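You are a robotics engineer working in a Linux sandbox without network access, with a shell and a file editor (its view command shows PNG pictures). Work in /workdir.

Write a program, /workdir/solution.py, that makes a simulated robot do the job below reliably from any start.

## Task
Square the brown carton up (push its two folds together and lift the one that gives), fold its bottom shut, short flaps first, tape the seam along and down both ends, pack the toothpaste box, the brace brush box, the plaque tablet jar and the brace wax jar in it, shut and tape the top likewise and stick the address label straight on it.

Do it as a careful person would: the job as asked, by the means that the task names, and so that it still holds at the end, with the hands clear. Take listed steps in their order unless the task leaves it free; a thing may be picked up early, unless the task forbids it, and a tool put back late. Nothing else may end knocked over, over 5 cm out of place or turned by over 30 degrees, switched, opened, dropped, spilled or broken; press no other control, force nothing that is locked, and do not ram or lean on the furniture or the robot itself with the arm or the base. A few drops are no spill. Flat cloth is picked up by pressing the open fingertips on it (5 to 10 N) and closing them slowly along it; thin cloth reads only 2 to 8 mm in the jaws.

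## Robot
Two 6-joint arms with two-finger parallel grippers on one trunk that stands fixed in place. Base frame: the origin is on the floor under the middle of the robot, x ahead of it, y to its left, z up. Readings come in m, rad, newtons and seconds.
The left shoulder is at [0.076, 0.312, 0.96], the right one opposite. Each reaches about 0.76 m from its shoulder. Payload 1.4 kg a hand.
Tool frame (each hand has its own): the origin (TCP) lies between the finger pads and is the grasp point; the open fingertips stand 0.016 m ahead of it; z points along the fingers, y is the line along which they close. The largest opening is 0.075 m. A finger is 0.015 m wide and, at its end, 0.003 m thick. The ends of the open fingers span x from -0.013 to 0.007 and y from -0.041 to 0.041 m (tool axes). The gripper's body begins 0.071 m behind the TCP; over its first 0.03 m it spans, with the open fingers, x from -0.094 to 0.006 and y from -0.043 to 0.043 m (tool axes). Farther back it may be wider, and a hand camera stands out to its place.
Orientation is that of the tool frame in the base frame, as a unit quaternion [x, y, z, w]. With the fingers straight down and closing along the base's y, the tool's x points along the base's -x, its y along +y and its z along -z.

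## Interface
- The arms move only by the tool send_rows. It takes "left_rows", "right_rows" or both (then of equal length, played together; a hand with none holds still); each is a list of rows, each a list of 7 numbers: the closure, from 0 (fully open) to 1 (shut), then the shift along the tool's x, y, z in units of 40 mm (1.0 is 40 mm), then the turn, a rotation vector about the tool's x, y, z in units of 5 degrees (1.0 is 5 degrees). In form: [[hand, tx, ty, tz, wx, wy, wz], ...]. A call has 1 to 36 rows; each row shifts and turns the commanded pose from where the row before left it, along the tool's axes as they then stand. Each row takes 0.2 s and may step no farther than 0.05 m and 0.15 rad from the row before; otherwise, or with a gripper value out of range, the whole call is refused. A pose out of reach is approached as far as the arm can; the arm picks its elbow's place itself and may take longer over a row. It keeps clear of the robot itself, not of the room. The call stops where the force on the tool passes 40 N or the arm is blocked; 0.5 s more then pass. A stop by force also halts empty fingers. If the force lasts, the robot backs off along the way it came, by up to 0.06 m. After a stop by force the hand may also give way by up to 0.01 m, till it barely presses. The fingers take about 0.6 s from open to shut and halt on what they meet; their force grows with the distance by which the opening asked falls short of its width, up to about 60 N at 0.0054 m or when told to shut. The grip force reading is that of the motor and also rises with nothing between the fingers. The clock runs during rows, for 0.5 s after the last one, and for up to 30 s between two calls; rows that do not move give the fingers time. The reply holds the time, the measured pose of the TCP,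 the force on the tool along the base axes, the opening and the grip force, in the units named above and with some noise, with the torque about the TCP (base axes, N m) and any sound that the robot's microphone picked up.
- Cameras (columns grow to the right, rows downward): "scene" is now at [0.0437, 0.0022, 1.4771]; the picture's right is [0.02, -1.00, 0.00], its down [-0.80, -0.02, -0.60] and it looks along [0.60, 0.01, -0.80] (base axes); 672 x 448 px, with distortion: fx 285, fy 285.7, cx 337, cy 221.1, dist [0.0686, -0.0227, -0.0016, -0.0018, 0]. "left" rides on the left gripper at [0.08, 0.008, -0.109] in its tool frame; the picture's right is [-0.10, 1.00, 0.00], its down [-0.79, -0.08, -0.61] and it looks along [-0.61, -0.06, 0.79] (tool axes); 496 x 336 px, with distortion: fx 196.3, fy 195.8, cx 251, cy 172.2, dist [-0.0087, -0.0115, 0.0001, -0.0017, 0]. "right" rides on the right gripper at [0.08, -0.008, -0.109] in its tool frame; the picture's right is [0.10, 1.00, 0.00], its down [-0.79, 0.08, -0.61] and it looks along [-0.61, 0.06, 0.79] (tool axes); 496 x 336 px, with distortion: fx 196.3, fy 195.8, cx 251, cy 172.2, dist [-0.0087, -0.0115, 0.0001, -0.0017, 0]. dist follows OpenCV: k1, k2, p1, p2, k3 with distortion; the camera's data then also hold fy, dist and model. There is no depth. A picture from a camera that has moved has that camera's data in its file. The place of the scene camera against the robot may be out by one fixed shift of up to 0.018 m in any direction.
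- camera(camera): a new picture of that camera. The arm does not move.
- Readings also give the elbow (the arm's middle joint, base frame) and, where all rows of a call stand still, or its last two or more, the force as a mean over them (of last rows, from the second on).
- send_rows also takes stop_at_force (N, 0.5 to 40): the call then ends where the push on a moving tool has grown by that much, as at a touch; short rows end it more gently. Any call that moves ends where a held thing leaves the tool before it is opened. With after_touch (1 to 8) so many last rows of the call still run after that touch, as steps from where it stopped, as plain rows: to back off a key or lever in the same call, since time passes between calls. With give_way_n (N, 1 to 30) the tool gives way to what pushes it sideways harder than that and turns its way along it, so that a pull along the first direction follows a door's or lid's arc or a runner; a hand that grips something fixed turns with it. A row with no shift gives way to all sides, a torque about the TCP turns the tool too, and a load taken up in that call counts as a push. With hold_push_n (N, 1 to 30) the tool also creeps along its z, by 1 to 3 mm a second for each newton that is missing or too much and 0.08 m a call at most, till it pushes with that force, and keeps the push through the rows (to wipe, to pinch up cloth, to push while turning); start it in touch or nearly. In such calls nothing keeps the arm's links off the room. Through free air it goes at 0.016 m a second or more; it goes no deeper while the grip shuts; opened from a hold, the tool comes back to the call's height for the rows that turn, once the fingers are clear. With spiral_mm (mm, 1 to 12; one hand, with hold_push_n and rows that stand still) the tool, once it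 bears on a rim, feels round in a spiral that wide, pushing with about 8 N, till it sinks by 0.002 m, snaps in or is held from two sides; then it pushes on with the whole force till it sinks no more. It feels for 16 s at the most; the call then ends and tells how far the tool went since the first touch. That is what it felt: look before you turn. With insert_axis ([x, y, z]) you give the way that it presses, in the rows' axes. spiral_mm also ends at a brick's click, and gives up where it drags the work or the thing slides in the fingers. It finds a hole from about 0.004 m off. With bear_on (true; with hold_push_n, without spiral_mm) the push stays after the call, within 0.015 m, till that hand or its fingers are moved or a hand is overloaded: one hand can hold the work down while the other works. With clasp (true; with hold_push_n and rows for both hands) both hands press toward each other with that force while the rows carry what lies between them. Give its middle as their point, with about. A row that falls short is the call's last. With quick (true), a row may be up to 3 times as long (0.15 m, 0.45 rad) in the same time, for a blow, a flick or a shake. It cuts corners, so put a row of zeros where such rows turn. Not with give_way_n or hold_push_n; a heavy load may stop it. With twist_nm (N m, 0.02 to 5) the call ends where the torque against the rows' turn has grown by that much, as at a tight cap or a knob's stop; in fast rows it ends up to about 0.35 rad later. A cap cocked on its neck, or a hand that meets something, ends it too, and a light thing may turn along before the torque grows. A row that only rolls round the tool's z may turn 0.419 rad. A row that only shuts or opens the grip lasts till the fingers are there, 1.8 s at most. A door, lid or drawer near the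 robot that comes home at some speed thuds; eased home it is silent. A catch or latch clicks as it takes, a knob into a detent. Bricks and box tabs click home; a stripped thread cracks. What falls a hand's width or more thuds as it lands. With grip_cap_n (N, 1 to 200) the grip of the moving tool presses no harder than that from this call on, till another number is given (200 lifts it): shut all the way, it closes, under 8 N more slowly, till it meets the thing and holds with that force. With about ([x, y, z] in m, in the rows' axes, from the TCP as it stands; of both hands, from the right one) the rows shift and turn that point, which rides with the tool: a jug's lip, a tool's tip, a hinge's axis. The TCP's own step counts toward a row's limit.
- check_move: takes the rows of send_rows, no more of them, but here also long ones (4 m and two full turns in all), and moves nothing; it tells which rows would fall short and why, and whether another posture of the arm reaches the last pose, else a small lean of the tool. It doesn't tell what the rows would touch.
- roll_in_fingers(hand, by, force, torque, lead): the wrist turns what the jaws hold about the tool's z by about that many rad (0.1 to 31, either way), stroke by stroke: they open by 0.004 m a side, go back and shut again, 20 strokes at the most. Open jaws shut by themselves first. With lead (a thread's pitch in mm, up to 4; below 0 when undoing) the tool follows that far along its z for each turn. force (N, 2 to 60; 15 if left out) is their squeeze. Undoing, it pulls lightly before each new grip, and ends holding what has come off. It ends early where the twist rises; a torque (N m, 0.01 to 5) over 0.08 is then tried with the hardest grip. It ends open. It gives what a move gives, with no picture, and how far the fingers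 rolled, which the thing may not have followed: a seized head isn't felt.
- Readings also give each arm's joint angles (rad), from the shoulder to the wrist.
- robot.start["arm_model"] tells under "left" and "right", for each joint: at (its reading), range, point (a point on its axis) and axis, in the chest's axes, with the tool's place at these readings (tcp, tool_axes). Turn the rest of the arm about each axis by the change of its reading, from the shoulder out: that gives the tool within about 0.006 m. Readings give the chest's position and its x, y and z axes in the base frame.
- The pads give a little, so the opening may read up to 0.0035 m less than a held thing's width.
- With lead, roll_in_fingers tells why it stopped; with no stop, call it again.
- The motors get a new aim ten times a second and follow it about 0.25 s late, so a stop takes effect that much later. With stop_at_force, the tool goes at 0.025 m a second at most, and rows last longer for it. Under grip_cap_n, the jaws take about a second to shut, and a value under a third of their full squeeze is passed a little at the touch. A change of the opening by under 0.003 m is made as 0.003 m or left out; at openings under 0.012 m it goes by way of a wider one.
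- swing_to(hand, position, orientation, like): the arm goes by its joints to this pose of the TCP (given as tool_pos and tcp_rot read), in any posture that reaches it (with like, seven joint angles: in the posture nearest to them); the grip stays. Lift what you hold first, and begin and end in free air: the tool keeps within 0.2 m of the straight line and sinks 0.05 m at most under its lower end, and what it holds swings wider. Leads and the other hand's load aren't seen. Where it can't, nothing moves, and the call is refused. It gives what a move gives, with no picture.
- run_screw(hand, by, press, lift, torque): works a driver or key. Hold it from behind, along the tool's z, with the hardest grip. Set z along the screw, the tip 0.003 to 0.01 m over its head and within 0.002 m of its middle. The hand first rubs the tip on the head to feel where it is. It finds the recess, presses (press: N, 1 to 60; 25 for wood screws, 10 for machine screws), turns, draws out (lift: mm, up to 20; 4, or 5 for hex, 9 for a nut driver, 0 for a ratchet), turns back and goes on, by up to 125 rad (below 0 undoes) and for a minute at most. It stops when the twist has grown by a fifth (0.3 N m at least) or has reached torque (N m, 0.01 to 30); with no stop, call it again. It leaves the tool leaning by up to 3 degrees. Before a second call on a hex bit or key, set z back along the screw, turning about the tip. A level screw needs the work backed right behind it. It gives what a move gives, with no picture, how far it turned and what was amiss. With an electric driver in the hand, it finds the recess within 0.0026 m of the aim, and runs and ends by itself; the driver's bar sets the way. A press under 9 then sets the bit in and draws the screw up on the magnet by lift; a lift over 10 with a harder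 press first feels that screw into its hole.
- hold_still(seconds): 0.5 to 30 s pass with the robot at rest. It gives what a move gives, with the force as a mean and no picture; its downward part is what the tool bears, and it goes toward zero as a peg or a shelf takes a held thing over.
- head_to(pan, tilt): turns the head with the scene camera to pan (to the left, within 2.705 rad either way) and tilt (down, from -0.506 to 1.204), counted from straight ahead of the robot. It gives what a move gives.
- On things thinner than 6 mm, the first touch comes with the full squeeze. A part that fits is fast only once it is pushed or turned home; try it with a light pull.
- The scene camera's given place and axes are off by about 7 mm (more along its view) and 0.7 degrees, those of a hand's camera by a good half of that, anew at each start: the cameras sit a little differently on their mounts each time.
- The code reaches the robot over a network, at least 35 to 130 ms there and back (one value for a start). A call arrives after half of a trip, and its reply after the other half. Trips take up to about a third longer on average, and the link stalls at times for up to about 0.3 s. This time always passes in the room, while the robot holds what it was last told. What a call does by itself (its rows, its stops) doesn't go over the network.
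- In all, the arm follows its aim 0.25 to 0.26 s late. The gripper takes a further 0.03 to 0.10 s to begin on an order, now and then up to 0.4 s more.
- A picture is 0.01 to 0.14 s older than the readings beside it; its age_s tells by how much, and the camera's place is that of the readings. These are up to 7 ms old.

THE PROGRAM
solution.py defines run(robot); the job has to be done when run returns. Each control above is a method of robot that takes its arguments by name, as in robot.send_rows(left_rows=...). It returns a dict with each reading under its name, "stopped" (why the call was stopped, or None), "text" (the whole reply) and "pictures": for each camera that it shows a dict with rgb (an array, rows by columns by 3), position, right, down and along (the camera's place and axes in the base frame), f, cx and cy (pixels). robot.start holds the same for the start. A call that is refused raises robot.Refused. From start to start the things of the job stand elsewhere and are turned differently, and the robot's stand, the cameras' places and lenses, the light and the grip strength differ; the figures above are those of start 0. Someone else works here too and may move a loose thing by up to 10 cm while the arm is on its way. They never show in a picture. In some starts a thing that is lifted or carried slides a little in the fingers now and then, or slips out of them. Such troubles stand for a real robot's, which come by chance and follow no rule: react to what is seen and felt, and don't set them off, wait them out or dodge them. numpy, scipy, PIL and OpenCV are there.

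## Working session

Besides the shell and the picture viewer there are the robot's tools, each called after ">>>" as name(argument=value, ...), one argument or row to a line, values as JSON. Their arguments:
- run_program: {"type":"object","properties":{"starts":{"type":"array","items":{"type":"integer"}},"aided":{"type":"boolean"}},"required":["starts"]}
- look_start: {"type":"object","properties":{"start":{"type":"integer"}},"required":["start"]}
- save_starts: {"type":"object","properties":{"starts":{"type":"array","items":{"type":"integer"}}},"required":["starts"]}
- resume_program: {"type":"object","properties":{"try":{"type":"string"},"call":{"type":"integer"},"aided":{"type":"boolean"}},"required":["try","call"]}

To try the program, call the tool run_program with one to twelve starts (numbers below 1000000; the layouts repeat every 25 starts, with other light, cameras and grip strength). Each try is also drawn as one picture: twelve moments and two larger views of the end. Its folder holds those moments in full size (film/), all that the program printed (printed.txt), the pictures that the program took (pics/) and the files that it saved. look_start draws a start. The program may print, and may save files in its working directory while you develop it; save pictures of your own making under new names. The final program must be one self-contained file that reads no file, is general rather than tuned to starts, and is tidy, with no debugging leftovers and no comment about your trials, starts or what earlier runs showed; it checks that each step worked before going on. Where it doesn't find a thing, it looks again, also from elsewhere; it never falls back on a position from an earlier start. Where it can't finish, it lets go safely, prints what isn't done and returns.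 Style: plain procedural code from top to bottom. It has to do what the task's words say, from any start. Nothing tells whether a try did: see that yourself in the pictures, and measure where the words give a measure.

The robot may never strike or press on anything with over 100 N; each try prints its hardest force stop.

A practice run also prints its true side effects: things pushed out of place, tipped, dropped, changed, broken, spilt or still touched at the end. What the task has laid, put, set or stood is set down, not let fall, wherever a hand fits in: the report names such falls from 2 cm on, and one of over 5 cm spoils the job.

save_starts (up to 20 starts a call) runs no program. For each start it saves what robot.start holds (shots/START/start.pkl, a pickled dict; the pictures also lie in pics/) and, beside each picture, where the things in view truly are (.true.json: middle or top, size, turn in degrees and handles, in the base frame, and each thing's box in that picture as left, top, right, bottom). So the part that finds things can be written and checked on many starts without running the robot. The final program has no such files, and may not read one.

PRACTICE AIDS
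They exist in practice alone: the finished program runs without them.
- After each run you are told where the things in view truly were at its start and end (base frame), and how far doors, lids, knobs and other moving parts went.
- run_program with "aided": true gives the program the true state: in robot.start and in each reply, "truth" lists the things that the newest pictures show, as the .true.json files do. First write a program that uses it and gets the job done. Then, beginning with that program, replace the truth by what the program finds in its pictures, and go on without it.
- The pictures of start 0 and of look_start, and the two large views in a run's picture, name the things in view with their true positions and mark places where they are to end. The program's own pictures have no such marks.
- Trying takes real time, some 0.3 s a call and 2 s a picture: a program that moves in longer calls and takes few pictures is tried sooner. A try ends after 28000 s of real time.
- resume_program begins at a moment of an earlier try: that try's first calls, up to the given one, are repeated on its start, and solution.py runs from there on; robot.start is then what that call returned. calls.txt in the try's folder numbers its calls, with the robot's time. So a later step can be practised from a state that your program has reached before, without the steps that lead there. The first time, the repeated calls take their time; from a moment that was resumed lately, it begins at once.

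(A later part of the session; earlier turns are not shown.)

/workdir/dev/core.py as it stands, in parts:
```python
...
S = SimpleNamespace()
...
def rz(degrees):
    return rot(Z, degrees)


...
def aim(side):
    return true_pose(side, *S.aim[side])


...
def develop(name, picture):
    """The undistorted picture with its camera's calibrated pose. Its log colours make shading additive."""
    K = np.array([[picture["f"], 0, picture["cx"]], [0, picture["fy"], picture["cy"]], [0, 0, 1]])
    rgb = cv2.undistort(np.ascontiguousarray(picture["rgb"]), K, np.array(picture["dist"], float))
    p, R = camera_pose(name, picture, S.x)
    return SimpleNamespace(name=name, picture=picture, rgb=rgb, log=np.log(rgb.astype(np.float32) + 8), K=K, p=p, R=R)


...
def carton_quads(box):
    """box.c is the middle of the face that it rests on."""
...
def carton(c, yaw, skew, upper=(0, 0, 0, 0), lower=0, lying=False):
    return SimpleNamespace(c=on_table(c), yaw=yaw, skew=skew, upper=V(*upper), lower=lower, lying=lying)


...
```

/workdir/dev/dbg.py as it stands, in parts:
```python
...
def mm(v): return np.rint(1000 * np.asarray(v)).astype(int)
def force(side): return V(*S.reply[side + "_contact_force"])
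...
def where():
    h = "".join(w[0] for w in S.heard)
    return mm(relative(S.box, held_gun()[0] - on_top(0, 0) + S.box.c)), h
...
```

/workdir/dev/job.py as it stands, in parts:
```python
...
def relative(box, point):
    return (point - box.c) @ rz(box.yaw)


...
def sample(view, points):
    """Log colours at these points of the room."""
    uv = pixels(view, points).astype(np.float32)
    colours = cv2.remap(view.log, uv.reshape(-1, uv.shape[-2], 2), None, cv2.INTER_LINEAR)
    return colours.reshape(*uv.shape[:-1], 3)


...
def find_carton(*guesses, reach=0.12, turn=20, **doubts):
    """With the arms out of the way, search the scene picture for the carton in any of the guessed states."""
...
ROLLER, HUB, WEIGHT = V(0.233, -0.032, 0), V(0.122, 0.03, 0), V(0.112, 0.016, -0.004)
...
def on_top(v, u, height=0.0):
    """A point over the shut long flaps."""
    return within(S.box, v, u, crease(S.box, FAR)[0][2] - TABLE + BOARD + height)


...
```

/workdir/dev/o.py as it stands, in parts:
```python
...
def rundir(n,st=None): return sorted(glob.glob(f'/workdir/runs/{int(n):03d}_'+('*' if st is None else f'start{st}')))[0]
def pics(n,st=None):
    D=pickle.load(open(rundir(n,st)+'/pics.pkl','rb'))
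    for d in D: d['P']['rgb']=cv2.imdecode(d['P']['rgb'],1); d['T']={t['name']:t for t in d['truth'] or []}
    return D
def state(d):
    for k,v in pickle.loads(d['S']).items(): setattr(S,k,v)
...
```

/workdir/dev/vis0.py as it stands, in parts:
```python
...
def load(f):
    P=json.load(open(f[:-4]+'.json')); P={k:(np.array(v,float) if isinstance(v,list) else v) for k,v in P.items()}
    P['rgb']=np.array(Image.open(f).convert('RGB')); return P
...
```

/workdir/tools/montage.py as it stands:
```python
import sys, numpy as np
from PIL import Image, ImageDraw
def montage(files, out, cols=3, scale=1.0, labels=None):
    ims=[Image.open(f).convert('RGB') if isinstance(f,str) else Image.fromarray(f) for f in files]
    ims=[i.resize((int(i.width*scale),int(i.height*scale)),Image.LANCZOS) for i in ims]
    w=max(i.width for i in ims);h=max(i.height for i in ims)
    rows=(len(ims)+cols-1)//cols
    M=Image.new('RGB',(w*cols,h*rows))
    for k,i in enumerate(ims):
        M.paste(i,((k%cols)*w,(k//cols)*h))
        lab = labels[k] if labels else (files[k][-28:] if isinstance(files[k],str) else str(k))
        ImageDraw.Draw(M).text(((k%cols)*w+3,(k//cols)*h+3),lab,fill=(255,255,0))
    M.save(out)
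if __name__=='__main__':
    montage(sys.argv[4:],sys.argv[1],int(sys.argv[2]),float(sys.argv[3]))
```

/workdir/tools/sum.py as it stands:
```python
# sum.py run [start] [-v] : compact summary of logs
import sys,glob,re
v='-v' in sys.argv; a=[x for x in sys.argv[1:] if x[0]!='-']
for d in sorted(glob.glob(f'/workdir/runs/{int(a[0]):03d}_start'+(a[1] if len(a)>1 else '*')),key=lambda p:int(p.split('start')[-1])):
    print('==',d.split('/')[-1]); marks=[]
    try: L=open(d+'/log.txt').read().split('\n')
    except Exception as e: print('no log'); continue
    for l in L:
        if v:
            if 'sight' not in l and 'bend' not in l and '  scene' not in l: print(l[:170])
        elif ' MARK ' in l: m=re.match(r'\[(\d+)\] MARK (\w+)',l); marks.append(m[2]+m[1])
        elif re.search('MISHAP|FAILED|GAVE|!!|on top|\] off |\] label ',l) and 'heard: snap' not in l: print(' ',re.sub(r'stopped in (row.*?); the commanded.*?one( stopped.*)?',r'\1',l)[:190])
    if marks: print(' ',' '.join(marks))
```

```bash
cd /workdir && sed -i "s/elif re.search('MISHAP/elif re.search(r'MISHAP/" tools/sum.py; awk -F'[][]' '$2>=100 && $2<=258' runs/088_start2/log.txt | grep -v sight | cut -c1-160; grep "scene" runs/088_start0/log.txt | tail -8
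```

```text
[100] MARK stand [416  13] yaw 10.6 skew 103.1 [-6 -1  2  0] err [-9 -4  0] BBF=-4 LW=76 |[353  20 861] -79 90
[105] bend 3 6.0 14 [  2 -66 225] [ -9  70 204] [-2  5 -1] [ 1 -4  2] BBF=-4 LBF=6 LW=88 RBF=13 |[355   3 861] -80 90
[107] bend 3 6.0 23 [  4 -57 222] [ -9  71 204] [-1  3 -1] [ 0 -5  2] BBF=-4 LBF=6 LW=87 RBF=22 |[356   3 861] -79 90
[109] bend 3 5.8 32 [  7 -50 219] [ -8  72 204] [-1  2 -1] [-3 -4  3] BBF=-4 LBF=6 LW=87 RBF=32 |[358   4 861] -79 90
[111] bend 3 5.1 42 [ 10 -43 214] [ -8  73 204] [0 2 0] [-2 -2  4] BBF=-4 LBF=5 LW=86 RBF=41 |[359   6 861] -78 90
[113] bend 3 4.5 49 [ 15 -39 210] [ -8  75 204] [-1  3 -1] [-1 -2  5] BBF=-4 LBF=4 LW=84 RBF=46 |[360   8 861] -77 90
[115] bend 3 4.0 54 [ 16 -37 206] [ -9  76 203] [1 1 0] [ 0 -1  4] BBF=-4 LBF=4 LW=84 RBF=51 |[360   8 861] -77 90
[117] bend 3 4.9 60 [ 16 -34 202] [ -9  76 203] [1 1 0] [ 1 -1  6] BBF=-6 LBF=4 LW=83 RBF=57 |[360   8 861] -77 90
[121] bend 1 6.0 19 [-14  61 232] [ 12 -60 197] [-2  5  0] [ 1 -5  0] BBF=-6 BTF=2 LBF=14 LW=81 RBF=37 |[363   7 862] -75 90
[123] bend 1 6.0 30 [-16  50 228] [ 12 -61 197] [-2  4  2] [ 1 -4  2] BBF=-6 BTF=2 LBF=24 LW=82 RBF=38 |[363   6 861] -74 90
[125] bend 1 5.3 37 [-17  44 224] [ 12 -61 197] [-1  3  4] [ 1 -2  1] BBF=-6 BTF=2 FBF=-2 LBF=32 LW=82 RBF=38 |[363   6 861] -74 90
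[127] bend 1 6.0 44 [-17  38 220] [ 12 -61 197] [-2  4  6] [ 1 -2  1] BBF=-6 BTF=2 FBF=-4 LBF=39 LW=82 RBF=37 |[363   6 861] -74 90
[129] bend 1 5.4 48 [-18  35 217] [ 12 -62 197] [0 3 6] [-1 -2  0] BBF=-6 BTF=2 FBF=-5 LBF=44 LW=82 RBF=36 |[363   6 861] -74 90
[131] bend 1 6.0 53 [-18  31 213] [ 12 -62 197] [0 3 5] [ 0 -2  2] BBF=-6 FBF=-6 LBF=49 LW=82 RBF=35 |[363   6 861] -74 90
[133] bend 1 6.8 57 [-18  29 210] [ 12 -63 197] [1 3 7] [-1 -2  0] BBF=-6 FBF=-7 LBF=52 LW=82 RBF=35 |[363   6 861] -74 90
[135] bend 1 7.8 62 [-18  26 207] [ 12 -63 197] [1 1 9] [-1 -2  1] BBF=-6 FBF=-8 LBF=58 LW=82 RBF=35 |[363   5 861] -75 90
[137] broken [-2  2 -2] [0 0 0] BBF=-6 FBF=-2 LBF=28 LW=84 RBF=27 |[363   1 861] -74 90
[141] 120 [114, 120] [ 1 -1  3] [-2  0  2] BBF=-7 LBF=112 LW=87 RBF=115 |[367  -3 861] -75 90
[143] 168 [168, 178] [-1 -5  2] [-1  5  0] BBF=-7 LBF=164 LW=87 RBF=166 |[366   0 861] -75 90
[146]   scene ['34/60', '36/61', '34/59', '31/56', '34/58'] 0.65
[146] MARK short [427  11] yaw 14.0 skew 92.6 [-9 91  0 88] err [-10  -3   0] LBF=98 LW=87 |[366  -1 861] -76 90
[157]   scene ['52/78', '51/78', '49/76', '48/75', '50/77'] 0.62
[157] MARK turn [463 -14] yaw 54.1 skew 92.5 [-9 91  2 90] err [-9 -4  0]  |[428 -67 861] -36 90
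[162] bend 2 8.0 12 [-62   1 235] [ 41   3 193] [3 4 0] [-4 -3  2] FBF=17 LBF=93 LW=87 RBF=94 |[420 -73 861] -36 90
[164] bend 2 8.0 22 [-52   1 227] [ 41   3 193] [ 3  4 -1] [-4 -4  3] FBF=27 LBF=93 LW=87 RBF=94 |[420 -73 861] -36 90
[166] bend 2 7.8 32 [-43   1 222] [ 41   3 193] [4 3 0] [-4 -4  2] FBF=37 LBF=93 LW=87 RBF=94 |[420 -73 861] -36 90
[168] bend 2 6.9 41 [-36   1 216] [ 42   3 193] [1 2 0] [-3 -3  3] FBF=45 LBF=93 LW=87 RBF=94 |[420 -73 861] -36 90
[170] bend 2 6.0 50 [-30   1 209] [ 44   3 192] [ 0  2 -1] [-2 -2  5] FBF=54 LBF=92 LW=87 RBF=92 |[420 -73 861] -36 90
[172] bend 2 5.2 60 [-26   1 202] [ 45   3 192] [0 1 0] [-2 -2  5] BBF=-2 FBF=62 LBF=92 LW=87 RBF=92 |[420 -73 861] -36 90
[174] near down [-1  0  0] [0 0 6] BBF=-4 FBF=90 FTF=5 LBF=91 LW=87 RBF=92 |[416 -78 861] -36 90
[177] cradle [-67   6 154] [-1  0  0] [-2 -1 14] BBF=-4 FBF=90 FTF=-4 LBF=91 LW=87 RBF=92 |[425 -67 861] -36 90
[180] bend 0 8.0 21 [ 32  -2 226] [-59   6 156] [3 6 4] [-4 -5 11] BBF=14 FBF=90 LBF=91 LW=87 RBF=92 |[423 -70 861] -36 90
[182] bend 0 7.9 36 [ 20  -2 221] [-60   6 156] [2 6 3] [-3 -4 13] BBF=27 FBF=90 LBF=91 LW=87 RBF=92 |[423 -70 861] -36 90
[184] bend 0 6.5 47 [ 12  -1 214] [-62   6 155] [-1  5  4] [-4 -3 14] BBF=40 FBF=90 LBF=91 LW=87 RBF=92 |[423 -70 861] -36 90
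[186] bend 0 5.5 55 [  7  -1 208] [-62   6 154] [1 2 6] [-2 -2 12] BBF=49 FBF=90 LBF=91 LW=87 RBF=92 |[423 -70 861] -36 90
[188] bend 0 5.2 64 [  3  -2 200] [-62   6 154] [1 0 6] [-2 -2 14] BBF=60 FBF=90 LBF=91 LW=87 RBF=92 |[423 -70 861] -36 90
[190] far down 92 [-3 -3 10] [1 1 9] BBF=90 BTF=3 FBF=90 LBF=91 LW=87 RBF=92 |[424 -69 861] -36 90
[193]   scene ['44/72', '38/65', '44/72', '45/72', '-4/22'] 0.64
[193] MARK long [459 -19] yaw 54.1 skew 91.9 [49 89 54 88] err [-6 -3  0]  |[421 -72 861] -36 90
[204] park [ 295 -430  740] 56
[219] straddle [ 1 71 -3] [-1  0 16] [-1  0 -4] BBF=90 FBF=90 FTF=2 LBF=91 LW=87 RBF=92 |[421 -72 861] -36 90
[221] press [ -10 -111  -55]  [-1  0 16] [ 4 -4 -4] BBF=90 FBF=90 FTF=2 LBF=91 LW=87 RBF=92 |[421 -72 861] -36 90
[223] up [ -11 -111  -16] r [ 0  1 17] [ 2 -3 -5] BBF=90 FBF=90 FTF=2 LBF=91 LW=87 RBF=92 |[421 -72 862] -36 90
[226] land [ -30 -112  -24] r [ 0  1 16] [ 2  0 -4] BBF=90 FBF=90 FTF=2 LBF=91 LW=87 RBF=92 |[421 -72 861] -36 90
[228] mid [ -32 -101  -19] r [-1  2 18] [ 8 -5 -2] BBF=90 FBF=90 FTF=2 LBF=91 LW=87 RBF=92 |[418 -70 865] -36 90
[233] late [-29  79 -21] rs [-1 -1  0] [ 1 -1 -2] BBF=53 FBF=53 LBF=91 LW=90 RBF=91 |[219  65 899] -50 91
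[236] hold [ 60  61 -74] [-1  0  0] [ 1 -2 -2] BBF=53 FBF=53 LBF=91 LW=90 RBF=91 |[219  65 899] -51 91
[238] end [-17  93  -7] rs [-1 -1  0] [ 3 -3  0] BBF=53 FBF=52 LBF=91 LW=92 RBF=91 RTF=2 |[221  73 908] -45 94
[240] edge [-7 96  6] rs [-1  1  0] [ 3 -2  2] BBF=53 FBF=52 LBF=91 LW=92 RBF=91 RTF=2 |[223  79 913] -41 97
[242] down [-34  57 -14] rs [0 0 0] [ 1 -2  3] BBF=53 FBF=76 LBF=91 LW=87 RBF=91 RTF=2 |[223  72 902] -46 94
[244] cut 42 [-20  72 -30] rs [-1  1  1] [ 1 -1 -1] BBF=53 FBF=64 LBF=91 LW=87 RBF=91 RTF=2 |[225  74 903] -44 95
[246] off [-15  91 -26] rs [0 0 0] [ 4 -5 -2] BBF=53 FBF=57 LBF=91 LW=91 RBF=91 RTF=8 |[225  78 907] -42 95
[256]   scene ['-25/13', '-21/14', '-17/16', '-19/15', '-20/13', '-23/16', '-17/18', '-13/21', '-14/20', '-14/20'] 0.13
[256] MISHAP the carton is not to be seen tape:1215 find_carton:602
[257] then [ 0 -1 -1] [-1  1  0] BBF=52 FBF=53 LBF=91 LW=87 |[258  70 861] -42 90
[258]   scene ['-15/19', '48/70', '50/71', '49/71', '46/67', '-15/19', '48/70', '50/71', '49/71', '46/67', '-19/14', '28/49', '28/49', '24/47', '27/48'] 0.70
[258] MARK again [302 120] yaw 47.8 skew 91.8 [52 90 54 89] err [-6 -2  0] BBF=52 FBF=53 LBF=91 LW=87 |[258  70 861] -42 90
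[136]   scene ['32/55', '29/52', '28/50', '29/53', '28/51'] 0.59
[147]   scene ['53/79', '53/79', '51/77', '53/79', '50/75'] 0.59
[181]   scene ['45/69', '45/69', '43/66', '38/61', '41/64'] 0.61
[246]   scene ['17/38', '14/36', '16/37', '-11/13', '13/34', '24/44', '22/43', '19/40', '-9/14', '20/40'] 0.50
[248]   scene ['30/51', '29/51', '29/51', '29/50', '23/45', '29/50', '28/49', '27/48', '27/49', '25/47', '16/39', '16/38', '15/38', '-11/14', '13/36'] 0.48
[300]   scene ['17/38', '13/35', '18/39', '16/38', '13/34', '23/44', '23/44', '21/42', '22/43', '20/41'] 0.51
[302]   scene ['31/52', '29/51', '31/52', '28/49', '27/48', '28/50', '27/49', '28/49', '26/47', '26/47', '17/39', '16/39', '18/40', '13/36', '15/38'] 0.50
[326]   scene ['25/49', '23/46', '21/45', '24/47', '24/47', '24/46', '21/43', '24/46', '22/43', '17/40', '18/40', '16/38', '13/36', '-10/14', '17/39'] 0.47
```

View /workdir/runs/088_start0/film.png

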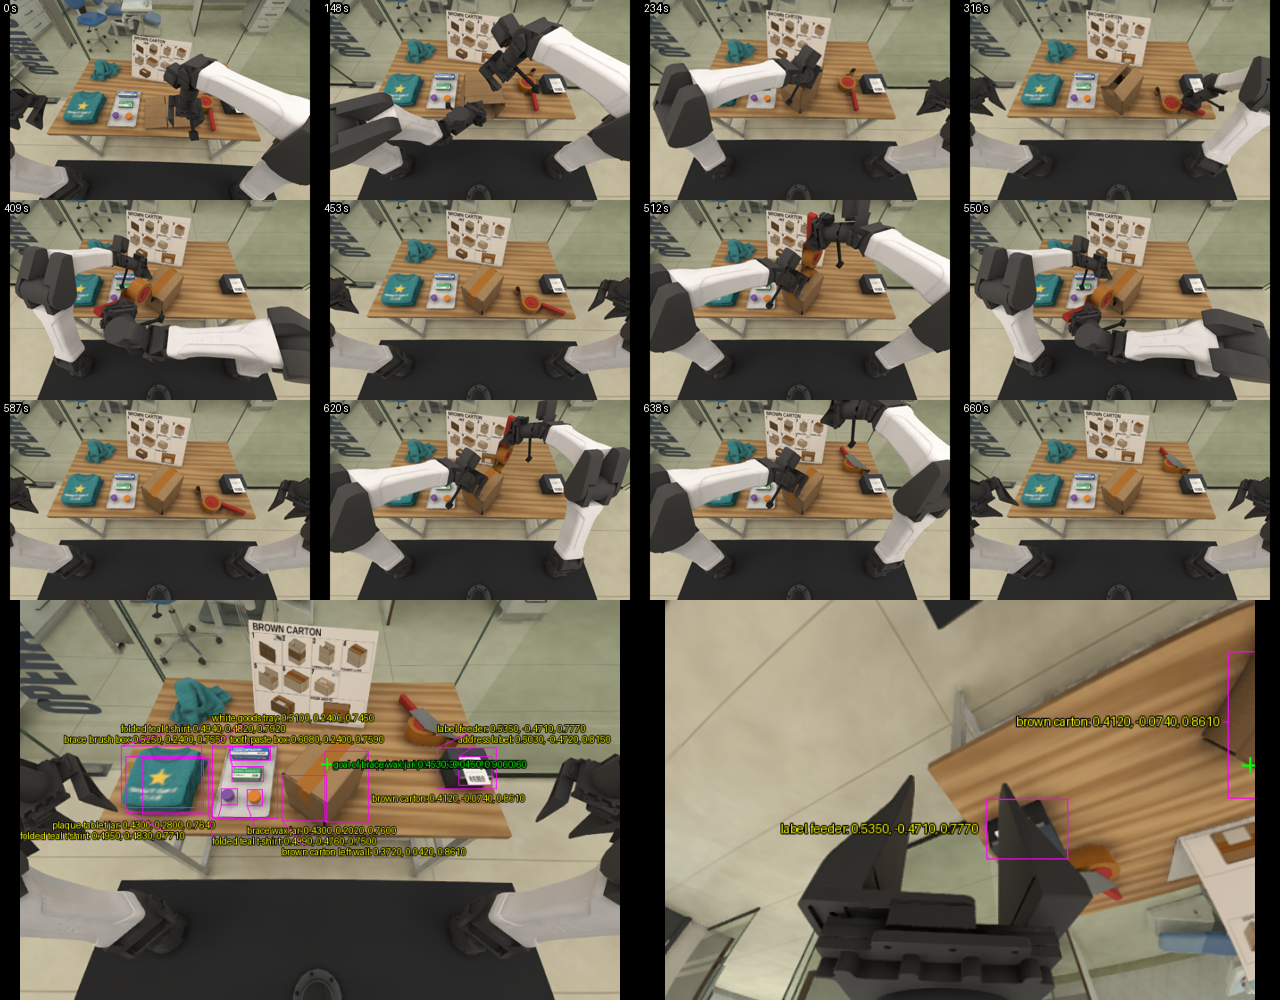

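```bash
cd /workdir && cat > tmp/a4.py <<'E'
exec(open('/workdir/dev/o.py').read())
import re
for run,st in ((88,0),(88,2),(88,4),(87,4)):
    d=rundir(run,st); SN=pickle.load(open(d+'/snap.pkl','rb'))
    n0=int(re.search(r'\[(\d+)\] press',open(d+'/log.txt').read())[1]); print(run,st)
    for n in (n0-1,n0+1,n0+3,n0+4,n0+6):
        state(dict(S=SN[n])); (p,R),(o,t)=aim('right'),S.grasp; a=p+R@t.T@(ROLLER-o)
        print(' ',n,where(),'aim',mm(relative(S.box,a-on_top(0,0)+S.box.c)),np.rint(np.degrees(S.reply['right_joint angles'])).astype(int), np.rint(force('right')@rz(S.box.yaw)))
E
python3 tmp/a4.py; awk -F'[][]' '$2>=78 && $2<=205' runs/088_start9/log.txt | grep -v "sight\|bend [13]" | cut -c1-150 | head -42
```

```text
88 0
  208 (array([  -2, -112,  -56]), '') aim [ -5 -28 -26] [  8  29   0  78  10  45 -15] [-1. -5. -5.]
  210 (array([  -3, -112,  -16]), 'rr') aim [ -1 -44  17] [  8  29   0  68  20  45 -15] [-0. -3. -5.]
  212 (array([ -2, -95,  16]), 'rr') aim [  22 -113   55] [ 14  21   0  73  21  52 -19] [-1.  0. -5.]
  213 (array([  0, -97,  10]), 'rrr') aim [ -7 -99  -2] [ 14  19   0  77  17  53 -19] [ 1. -1.  2.]
  215 (array([  3, -20,  10]), 'rrrrr') aim [-11 -10  -4] [ 23   8   0  92  11  61 -14] [ 2. -2.  3.]
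88 2
  220 (array([ -10, -111,  -55]), '') aim [ -5 -28 -26] [  7  32   0  73  15  43 -14] [-1. -5. -4.]
  222 (array([ -11, -111,  -16]), 'r') aim [ -1 -44  17] [  7  33   0  62  25  44 -14] [-1. -4. -5.]
  224 (array([  -4, -100,   20]), 'r') aim [  22 -113   55] [ 12  24   0  68  24  51 -17] [ 1. -1. -3.]
  225 (array([ -30, -112,  -24]), 'r') aim [  -7 -100   -2] [ 12  24   0  73  24  54 -21] [ 1. -2. -4.]
  227 (array([ -32, -101,  -19]), 'r') aim [-11 -10  -4] [ 19  13   0  89  14  68 -21] [ 1. -9. -2.]
88 4
  206 (array([  -1, -112,  -53]), 'r') aim [ -5 -30 -26] [10 28  0 79  8 48 -7] [-0. -6. -4.]
  208 (array([  -4, -107,  -17]), 'rr') aim [ -1 -46  17] [10 29  0 70 17 47 -6] [-1. -4. -5.]
  210 (array([  0, -99,  16]), 'rrr') aim [  23 -112   57] [ 16  20   0  74  18  56 -11] [ 3. -3. -2.]
  211 (array([ -3, -99,   5]), 'rrrr') aim [ -8 -99  -3] [ 16  20   0  77  16  56 -12] [1. 0. 1.]
  213 (array([ -1, -21,   7]), 'rrrrrr') aim [-12 -10  -5] [25  9  0 90 10 64 -7] [ 2. -1.  3.]
87 4
  195 (array([  -1, -111,  -53]), 'r') aim [ -5 -30 -26] [11 29  0 78  8 49 -6] [-1. -5. -3.]
  197 (array([  -4, -101,  -14]), 'rr') aim [  0 -46  17] [11 30  0 68 18 48 -6] [-1. -3. -4.]
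  199 (array([  0, -97,  17]), 'rr') aim [  24 -112   57] [ 17  21   0  72  19  56 -11] [ 2. -3. -2.]
  200 (array([ -2, -96,   6]), 'rrr') aim [ -8 -99  -3] [ 17  21   0  75  17  57 -11] [-2.  2.  0.]
  202 (array([  0, -18,   7]), 'rrrrr') aim [-12 -10  -5] [27 11  0 88 11 65 -7] [-0. -1.  2.]
[78] MARK stand [411   7] yaw 10.8 skew 102.1 [-1 -1  3  0] err [4 2 0] LW=77 |[336   7 861] -79 90
[107] broken [-1  0 -1] [-2 -2 -3] BBF=-2 FBF=-2 LBF=28 LW=85 RBF=28 |[347 -10 861] -73 90
[111] 120 [116, 118] [ 2 -2  4] [0 2 4] BBF=-2 FBF=-2 LBF=118 LW=87 RBF=113 |[350 -14 861] -73 90
[113] 168 [167, 176] [ 2 -5  3] [-3  4  1] BBF=-2 FBF=-2 LBF=163 LW=87 RBF=165 |[350 -12 861] -74 90
[116]   scene ['17/46', '18/47', '11/39', '16/46', '13/42'] 0.52
[116] MARK short [422   7] yaw 15.6 skew 92.4 [-5 93  2 88] err [3 2 0] LBF=98 LW=87 |[350 -12 861] -74 90
[127]   scene ['33/62', '26/55', '33/62', '31/59', '33/62'] 0.57
[127] MARK turn [452  -8] yaw 54.1 skew 92.6 [-4 92  1 92] err [4 1 0] LW=87 |[403 -66 861] -36 90
[132] bend 2 8.0 16 [-55   0 238] [ 44   0 195] [3 4 1] [-3 -4  1] BBF=4 FBF=20 LBF=95 LW=87 RBF=96 |[397 -71 862] -36 90
[134] bend 2 8.0 30 [-42   0 229] [ 42   0 195] [2 5 0] [-3 -3  3] BBF=4 FBF=34 LBF=95 LW=87 RBF=95 |[395 -72 861] -36 90
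[136] bend 2 7.1 42 [-31   0 220] [ 42   0 195] [1 4 0] [-2 -2  4] BBF=4 FBF=46 FTF=2 LBF=95 LW=87 RBF=95 |[395 -73 861] -36 90
[138] bend 2 5.9 54 [-24   0 210] [ 43   0 195] [ 2  2 -1] [-1 -2  4] BBF=3 FBF=56 FTF=2 LBF=95 LW=87 RBF=95 |[395 -73 861] -36 90
[140] bend 2 5.2 65 [-18   0 201] [ 45   0 195] [1 0 1] [-1  0  4] BBF=2 FBF=66 LBF=95 LW=87 RBF=95 |[395 -73 861] -36 90
[142] near down [-1 -1  0] [0 1 7] BBF=2 FBF=90 FTF=4 LBF=95 LW=87 RBF=95 |[388 -80 861] -35 90
[145] cradle [-52   4 175] [ 0  0 -1] [-5 -3 21] FBF=54 FTF=-17 LBF=91 LW=87 RBF=90 |[403 -62 859] -35 90
[148] bend 0 8.0 16 [ 38  -3 226] [-47   6 175] [4 6 0] [-7 -6 19] BBF=20 FBF=55 FTF=-22 LBF=91 LW=87 RBF=90 |[405 -59 857] -35 88
[150] bend 0 8.0 34 [ 24  -3 218] [-47   6 175] [3 6 0] [-7 -5 19] BBF=38 FBF=55 FTF=-22 LBF=91 LW=87 RBF=90 |[406 -59 857] -35 88
[152] bend 0 6.7 47 [ 17  -3 210] [-48   6 175] [4 4 4] [-6 -4 19] BBF=51 BTF=2 FBF=55 FTF=-22 LBF=91 LW=87 RBF=90 |[406 -59 857] -35 88
[154] bend 0 5.5 47 [ 17  -4 209] [-49   5 174] [3 4 6] [-5 -3 20] BBF=51 BTF=2 FBF=55 FTF=-22 LBF=91 LW=87 RBF=90 |[406 -59 857] -35 88
[156] bend 0 6.5 47 [ 17  -4 209] [-49   5 174] [3 6 7] [-6 -4 20] BBF=51 BTF=2 FBF=55 FTF=-22 LBF=91 LW=87 RBF=90 |[406 -59 857] -35 88
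[158] bend 0 7.5 48 [ 16  -3 208] [-49   4 175] [3 4 9] [-5 -4 20] BBF=51 BTF=2 FBF=55 FTF=-22 LBF=91 LW=87 RBF=90 |[406 -59 857] -35 88
[160] bend 0 8.5 48 [ 16  -4 208] [-48   5 174] [ 4  6 11] [-6 -5 20] BBF=51 BTF=2 FBF=56 FTF=-22 LBF=91 LW=87 RBF=90 |[406 -59 857] -35 88
[162] bend 0 9.4 48 [ 16  -3 208] [-48   6 174] [ 2  7 10] [-5 -4 20] BBF=51 BTF=2 FBF=56 FTF=-22 LBF=91 LW=87 RBF=90 |[406 -59 857] -35 88
[164] bend 0 9.4 48 [ 16  -3 208] [-48   5 174] [ 5  5 10] [-5 -4 19] BBF=51 BTF=2 FBF=56 FTF=-22 LBF=91 LW=87 RBF=90 |[406 -59 857] -35 88
[166] bend 0 9.4 48 [ 16  -3 208] [-48   5 174] [ 3  6 10] [-6 -4 20] BBF=51 BTF=2 FBF=56 FTF=-22 LBF=91 LW=87 RBF=90 |[406 -59 857] -35 88
[166] MISHAP a flap does not fold fold_long_flaps:1119 break_crease:1037
[167] then [ 3  6 10] [-6 -4 20] BBF=51 BTF=2 FBF=56 FTF=-22 LBF=91 LW=87 RBF=90 |[406 -59 857] -35 88
[172]   scene ['15/45', '-11/21', '-12/21', '-2/33', '9/40', '16/46', '14/44', '-14/18', '-7/25', '-14/19', '25/55', '19/49', '-14/18', '25/55', '-12/
[172] MARK again [446  -9] yaw 56.6 skew 91.9 [-4 88 49 89] err [6 2 0]  |[398 -69 861] -33 90
[177] bend 2 8.0 23 [-44   5 245] [  6  -1 202] [-2  1 -1] [1 0 0] BBF=29 FBF=48 LBF=91 LW=87 RBF=90 |[ 348 -130  861] -33 90
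[179] bend 2 7.8 37 [-28   6 233] [ 17  -1 202] [0 2 1] [-3 -2  4] BBF=28 FBF=48 LBF=91 LW=87 RBF=90 |[ 353 -123  869] -33 93
[181] bend 2 6.4 46 [-16   5 229] [ 32  -1 200] [-1  3  0] [-2 -2  5] BBF=37 BTF=3 FBF=48 LBF=91 LW=87 RBF=90 |[ 360 -112  879] -33 98
[183] bend 2 5.6 51 [ -9   5 225] [ 40   0 199] [-2  3 -1] [-2 -2  5] BBF=42 BTF=4 FBF=48 FTF=-8 LBF=91 LW=87 RBF=90 |[ 365 -105  885] -33 100
[185] bend 2 6.2 55 [ -7   5 220] [ 44   0 198] [1 1 0] [-2 -1  7] BBF=48 BTF=5 FBF=48 FTF=-8 LBF=91 LW=87 RBF=90 |[ 368 -100  888] -33 102
[187] bend 2 7.2 58 [ -5   7 217] [ 45   0 198] [2 2 0] [-1 -1  8] BBF=50 BTF=10 FBF=48 FTF=-8 LBF=91 LW=87 RBF=90 |[370 -97 885] -33 102
[189] near down [0 0 0] [-2  2 12] BBF=55 BTF=14 FBF=56 FTF=-8 LBF=91 LW=87 RBF=90 |[374 -91 884] -33 102
[192] cradle [-57   7 159] [0 1 0] [-1  0 16] BBF=-10 BTF=5 FBF=90 LBF=91 LW=88 RBF=90 |[ 336 -151  861] -32 90
[195] bend 0 8.0 46 [  1   3 225] [-49   7 160] [2 1 1] [-4 -2 14] BTF=9 FBF=90 LBF=92 LW=88 RBF=91 |[ 339 -147  860] -32 90
[197] bend 0 5.6 67 [ -3   3 201] [-55   6 159] [-1  5  4] [-1 -1 15] BBF=12 BTF=8 FBF=90 LBF=92 LW=88 RBF=91 |[ 338 -148  860] -32 90
[199] far down 133 [0 0 0] [-2  0 16] BTF=5 FBF=90 LBF=93 LW=88 RBF=91 |[ 337 -150  861] -32 90
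[202]   scene ['-24/20', '-15/26', '-18/21', '-14/25', '-18/21'] 0.28
[202] MISHAP the carton is not to be seen fold_long_flaps:1124 find_carton:602
```

```bash
cd /workdir && cat > tmp/a5.py <<'E'
exec(open('/workdir/dev/o.py').read())
SN=pickle.load(open(rundir(88,9)+'/snap.pkl','rb')); state(dict(S=SN[274])); print(S.reply['text'][:700]); print(where(), mm(S.box.c))
for run,st,ns in ((88,0,(246,300)),(88,4,(244,298)),(87,4,(233,))):
    D=pics(run,st)
    for n in ns:
        d=[d for d in D if d['n']==n][0]; state(d); b=S.box
        rest=lambda *a:None; look=lambda name: develop(name,d['P'])
        for ang in (90,125):
            state(d)
            try: box=find_carton(carton(b.c,b.yaw,b.skew,(90,ang,90,ang),b.lower),reach=0.04,flaps=1)
            except Trouble: print('no'); continue
            t=d['T']['brown carton']; e=carton_quads(box)[6].mean(0)-t['centre']
            out=[]
            for v in (0.012,0.05):
                c=sample(S.view,np.array([on_top(v,u) for u in np.linspace(-0.09,0.09,19)]))-S.tint['scene']; out.append(np.round([np.median(c[:,0]-c[:,1]),np.median(c[:,1]-c[:,2]),(c[:,1]-c[:,2]).min()],2))
            print(run,st,n,ang,mm(e),round(box.yaw-90-t['yaw'],1),*out)
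E
python3 tmp/a5.py 2>&1 | cut -c1-220
```

```text
t: 479.1
left_tool_pos: [0.3888, -0.0287, 0.8859]
left_tcp_rot: [0.364, 0.822, -0.345, 0.268]
left_contact_force: [4.9, 5.5, 11.2]
left_wrist_torque: [-0.19, 0.46, -0.22]
left_gripper_width: 0.0
left_grip_force: 39.9
left_joint angles: [0.597, 0.405, 0.0, 1.946, 0.031, 1.018, -0.012]
left_elbow: [0.1629, 0.2301, 1.203]
right_tool_pos: [0.1701, 0.0017, 1.0569]
right_tcp_rot: [-0.561, 0.527, -0.137, 0.624]
right_contact_force: [3.2, -2.3, -0.5]
right_wrist_torque: [-0.03, -0.24, -0.06]
right_gripper_width: 0.0217
right_grip_force: 51.7
right_joint angles: [1.745, -0.319, 0.0, 2.414, -0.096, 2.679, -0.646]
right_elbow: [0.071, -0.362, 1.2111]
right hand out of reach, approached as far as the ar
(array([-13,  95,   6]), '') [ 363 -121  740]
[245]   scene ['16/37', '13/35', '16/37', '-11/13', '13/34'] 0.45
88 0 246 90 [0 2 0] -0.7 [0.19 0.47 0.38] [-0.01  0.01 -0.03]
[245]   scene ['14/37', '12/35', '12/34', '14/37', '-12/13'] 0.43
88 0 246 125 [2 2 0] -0.4 [0.19 0.47 0.38] [-0.01  0.01 -0.03]
[299]   scene ['16/38', '12/35', '16/38', '15/38', '13/34'] 0.45
88 0 300 90 [0 2 0] -0.5 [0.19 0.47 0.4 ] [-0.01  0.01 -0.02]
[299]   scene ['15/38', '12/35', '9/31', '13/34', '15/38'] 0.45
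88 0 300 125 [0 2 0] -0.5 [0.19 0.47 0.4 ] [-0.01  0.01 -0.02]
[243]   scene ['21/40', '19/37', '18/37', '15/34', '-0/17'] 0.41
88 4 244 90 [-4  7  0] -0.1 [0.19 0.47 0.45] [-0.01  0.01 -0.02]
[243]   scene ['20/40', '17/37', '14/34', '17/38', '-2/17'] 0.41
88 4 244 125 [-4  7  0] -0.1 [0.19 0.47 0.45] [-0.01  0.01 -0.02]
[297]   scene ['21/39', '19/37', '17/35', '21/39', '-2/14'] 0.42
88 4 298 90 [-4  8  0] 0.9 [0.2  0.47 0.44] [-0.01  0.01 -0.02]
[297]   scene ['21/39', '19/37', '21/39', '16/34', '21/39'] 0.41
88 4 298 125 [-4  8  0] 0.8 [0.2  0.47 0.44] [-0.01  0.01 -0.02]
[232]   scene ['20/39', '12/31', '18/37', '19/38', '20/38'] 0.38
87 4 233 90 [-5  3  0] 0.7 [0.19 0.47 0.42] [-0.01  0.01 -0.01]
[232]   scene ['20/39', '11/31', '19/38', '19/38', '14/35'] 0.38
87 4 233 125 [-5  3  0] 0.7 [0.19 0.47 0.42] [-0.01  0.01 -0.01]
```

```bash
cd /workdir && cat > tmp/a5.py <<'E'
exec(open('/workdir/dev/o.py').read())
for st,n in ((9,274),(2,270)):
    SN=pickle.load(open(rundir(88,st)+'/snap.pkl','rb')); state(dict(S=SN[n-1])); t0=S.reply['text'][:10]; state(dict(S=SN[n])); print(t0, S.reply['text'][:10], S.reply['text'][620:])
E
python3 tmp/a5.py 2>&1 | cut -c1-400; grep -h "out of reach" runs/*/printed.txt | cut -c1-260 | sort | uniq | tail -5
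```

```text
t: 475.1
l t: 479.1
l ow: [0.071, -0.362, 1.2111]
right hand out of reach, approached as far as the arm can: row 17 (row 17: the arm would meet the robot's body; short by 0.003 m and 0.0 rad)
right joints allow a turn about the tool's z of: [2.793, 0.0]
chest position: [-0.0, 0.0003, 0.9599]
chest axes: [[1.0, 0.0, 0.0], [0.0, 1.0, -0.0001], [0.0, 0.0001, 1.0]]
head pan, tilt: [0.002, 1.052]
t: 479.9
l t: 483.5
l  0.03, -0.05]
right_gripper_width: 0.0218
right_grip_force: 56.8
right_joint angles: [0.524, 0.063, 0.0, 1.977, -0.094, 1.222, 0.017]
right_elbow: [0.092, -0.282, 1.2229]
left joints allow a turn about the tool's z of: [2.094, 0.0]
chest position: [-0.0001, 0.0, 0.9602]
chest axes: [[1.0, 0.0, 0.0], [0.0, 1.0, 0.0001], [0.0, -0.0001, 1.0]]
head pan, tilt: [0.0, 1.049]
Stopped because a move was cut short (out of reach). Not done: shutting and taping its bottom, packing it, shutting and taping its top, labelling it.
[269] !!  right hand out of reach, approached as far as the arm can: row 10 (row 10: joint 3 at its end (1 is at the shoulder); short by 0.005 m and 0.0 rad)
[305] !!  right hand out of reach, approached as far as the arm can: row 2 (row 2: joint 4 at its end (1 is at the shoulder); short by 0.006 m and 0.0 rad)
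[482] !!  right hand out of reach, approached as far as the arm can: row 8 (row 8: joint 6 at its end (1 is at the shoulder); short by 0.01 m and 0.07 rad)
too many out of reach
```

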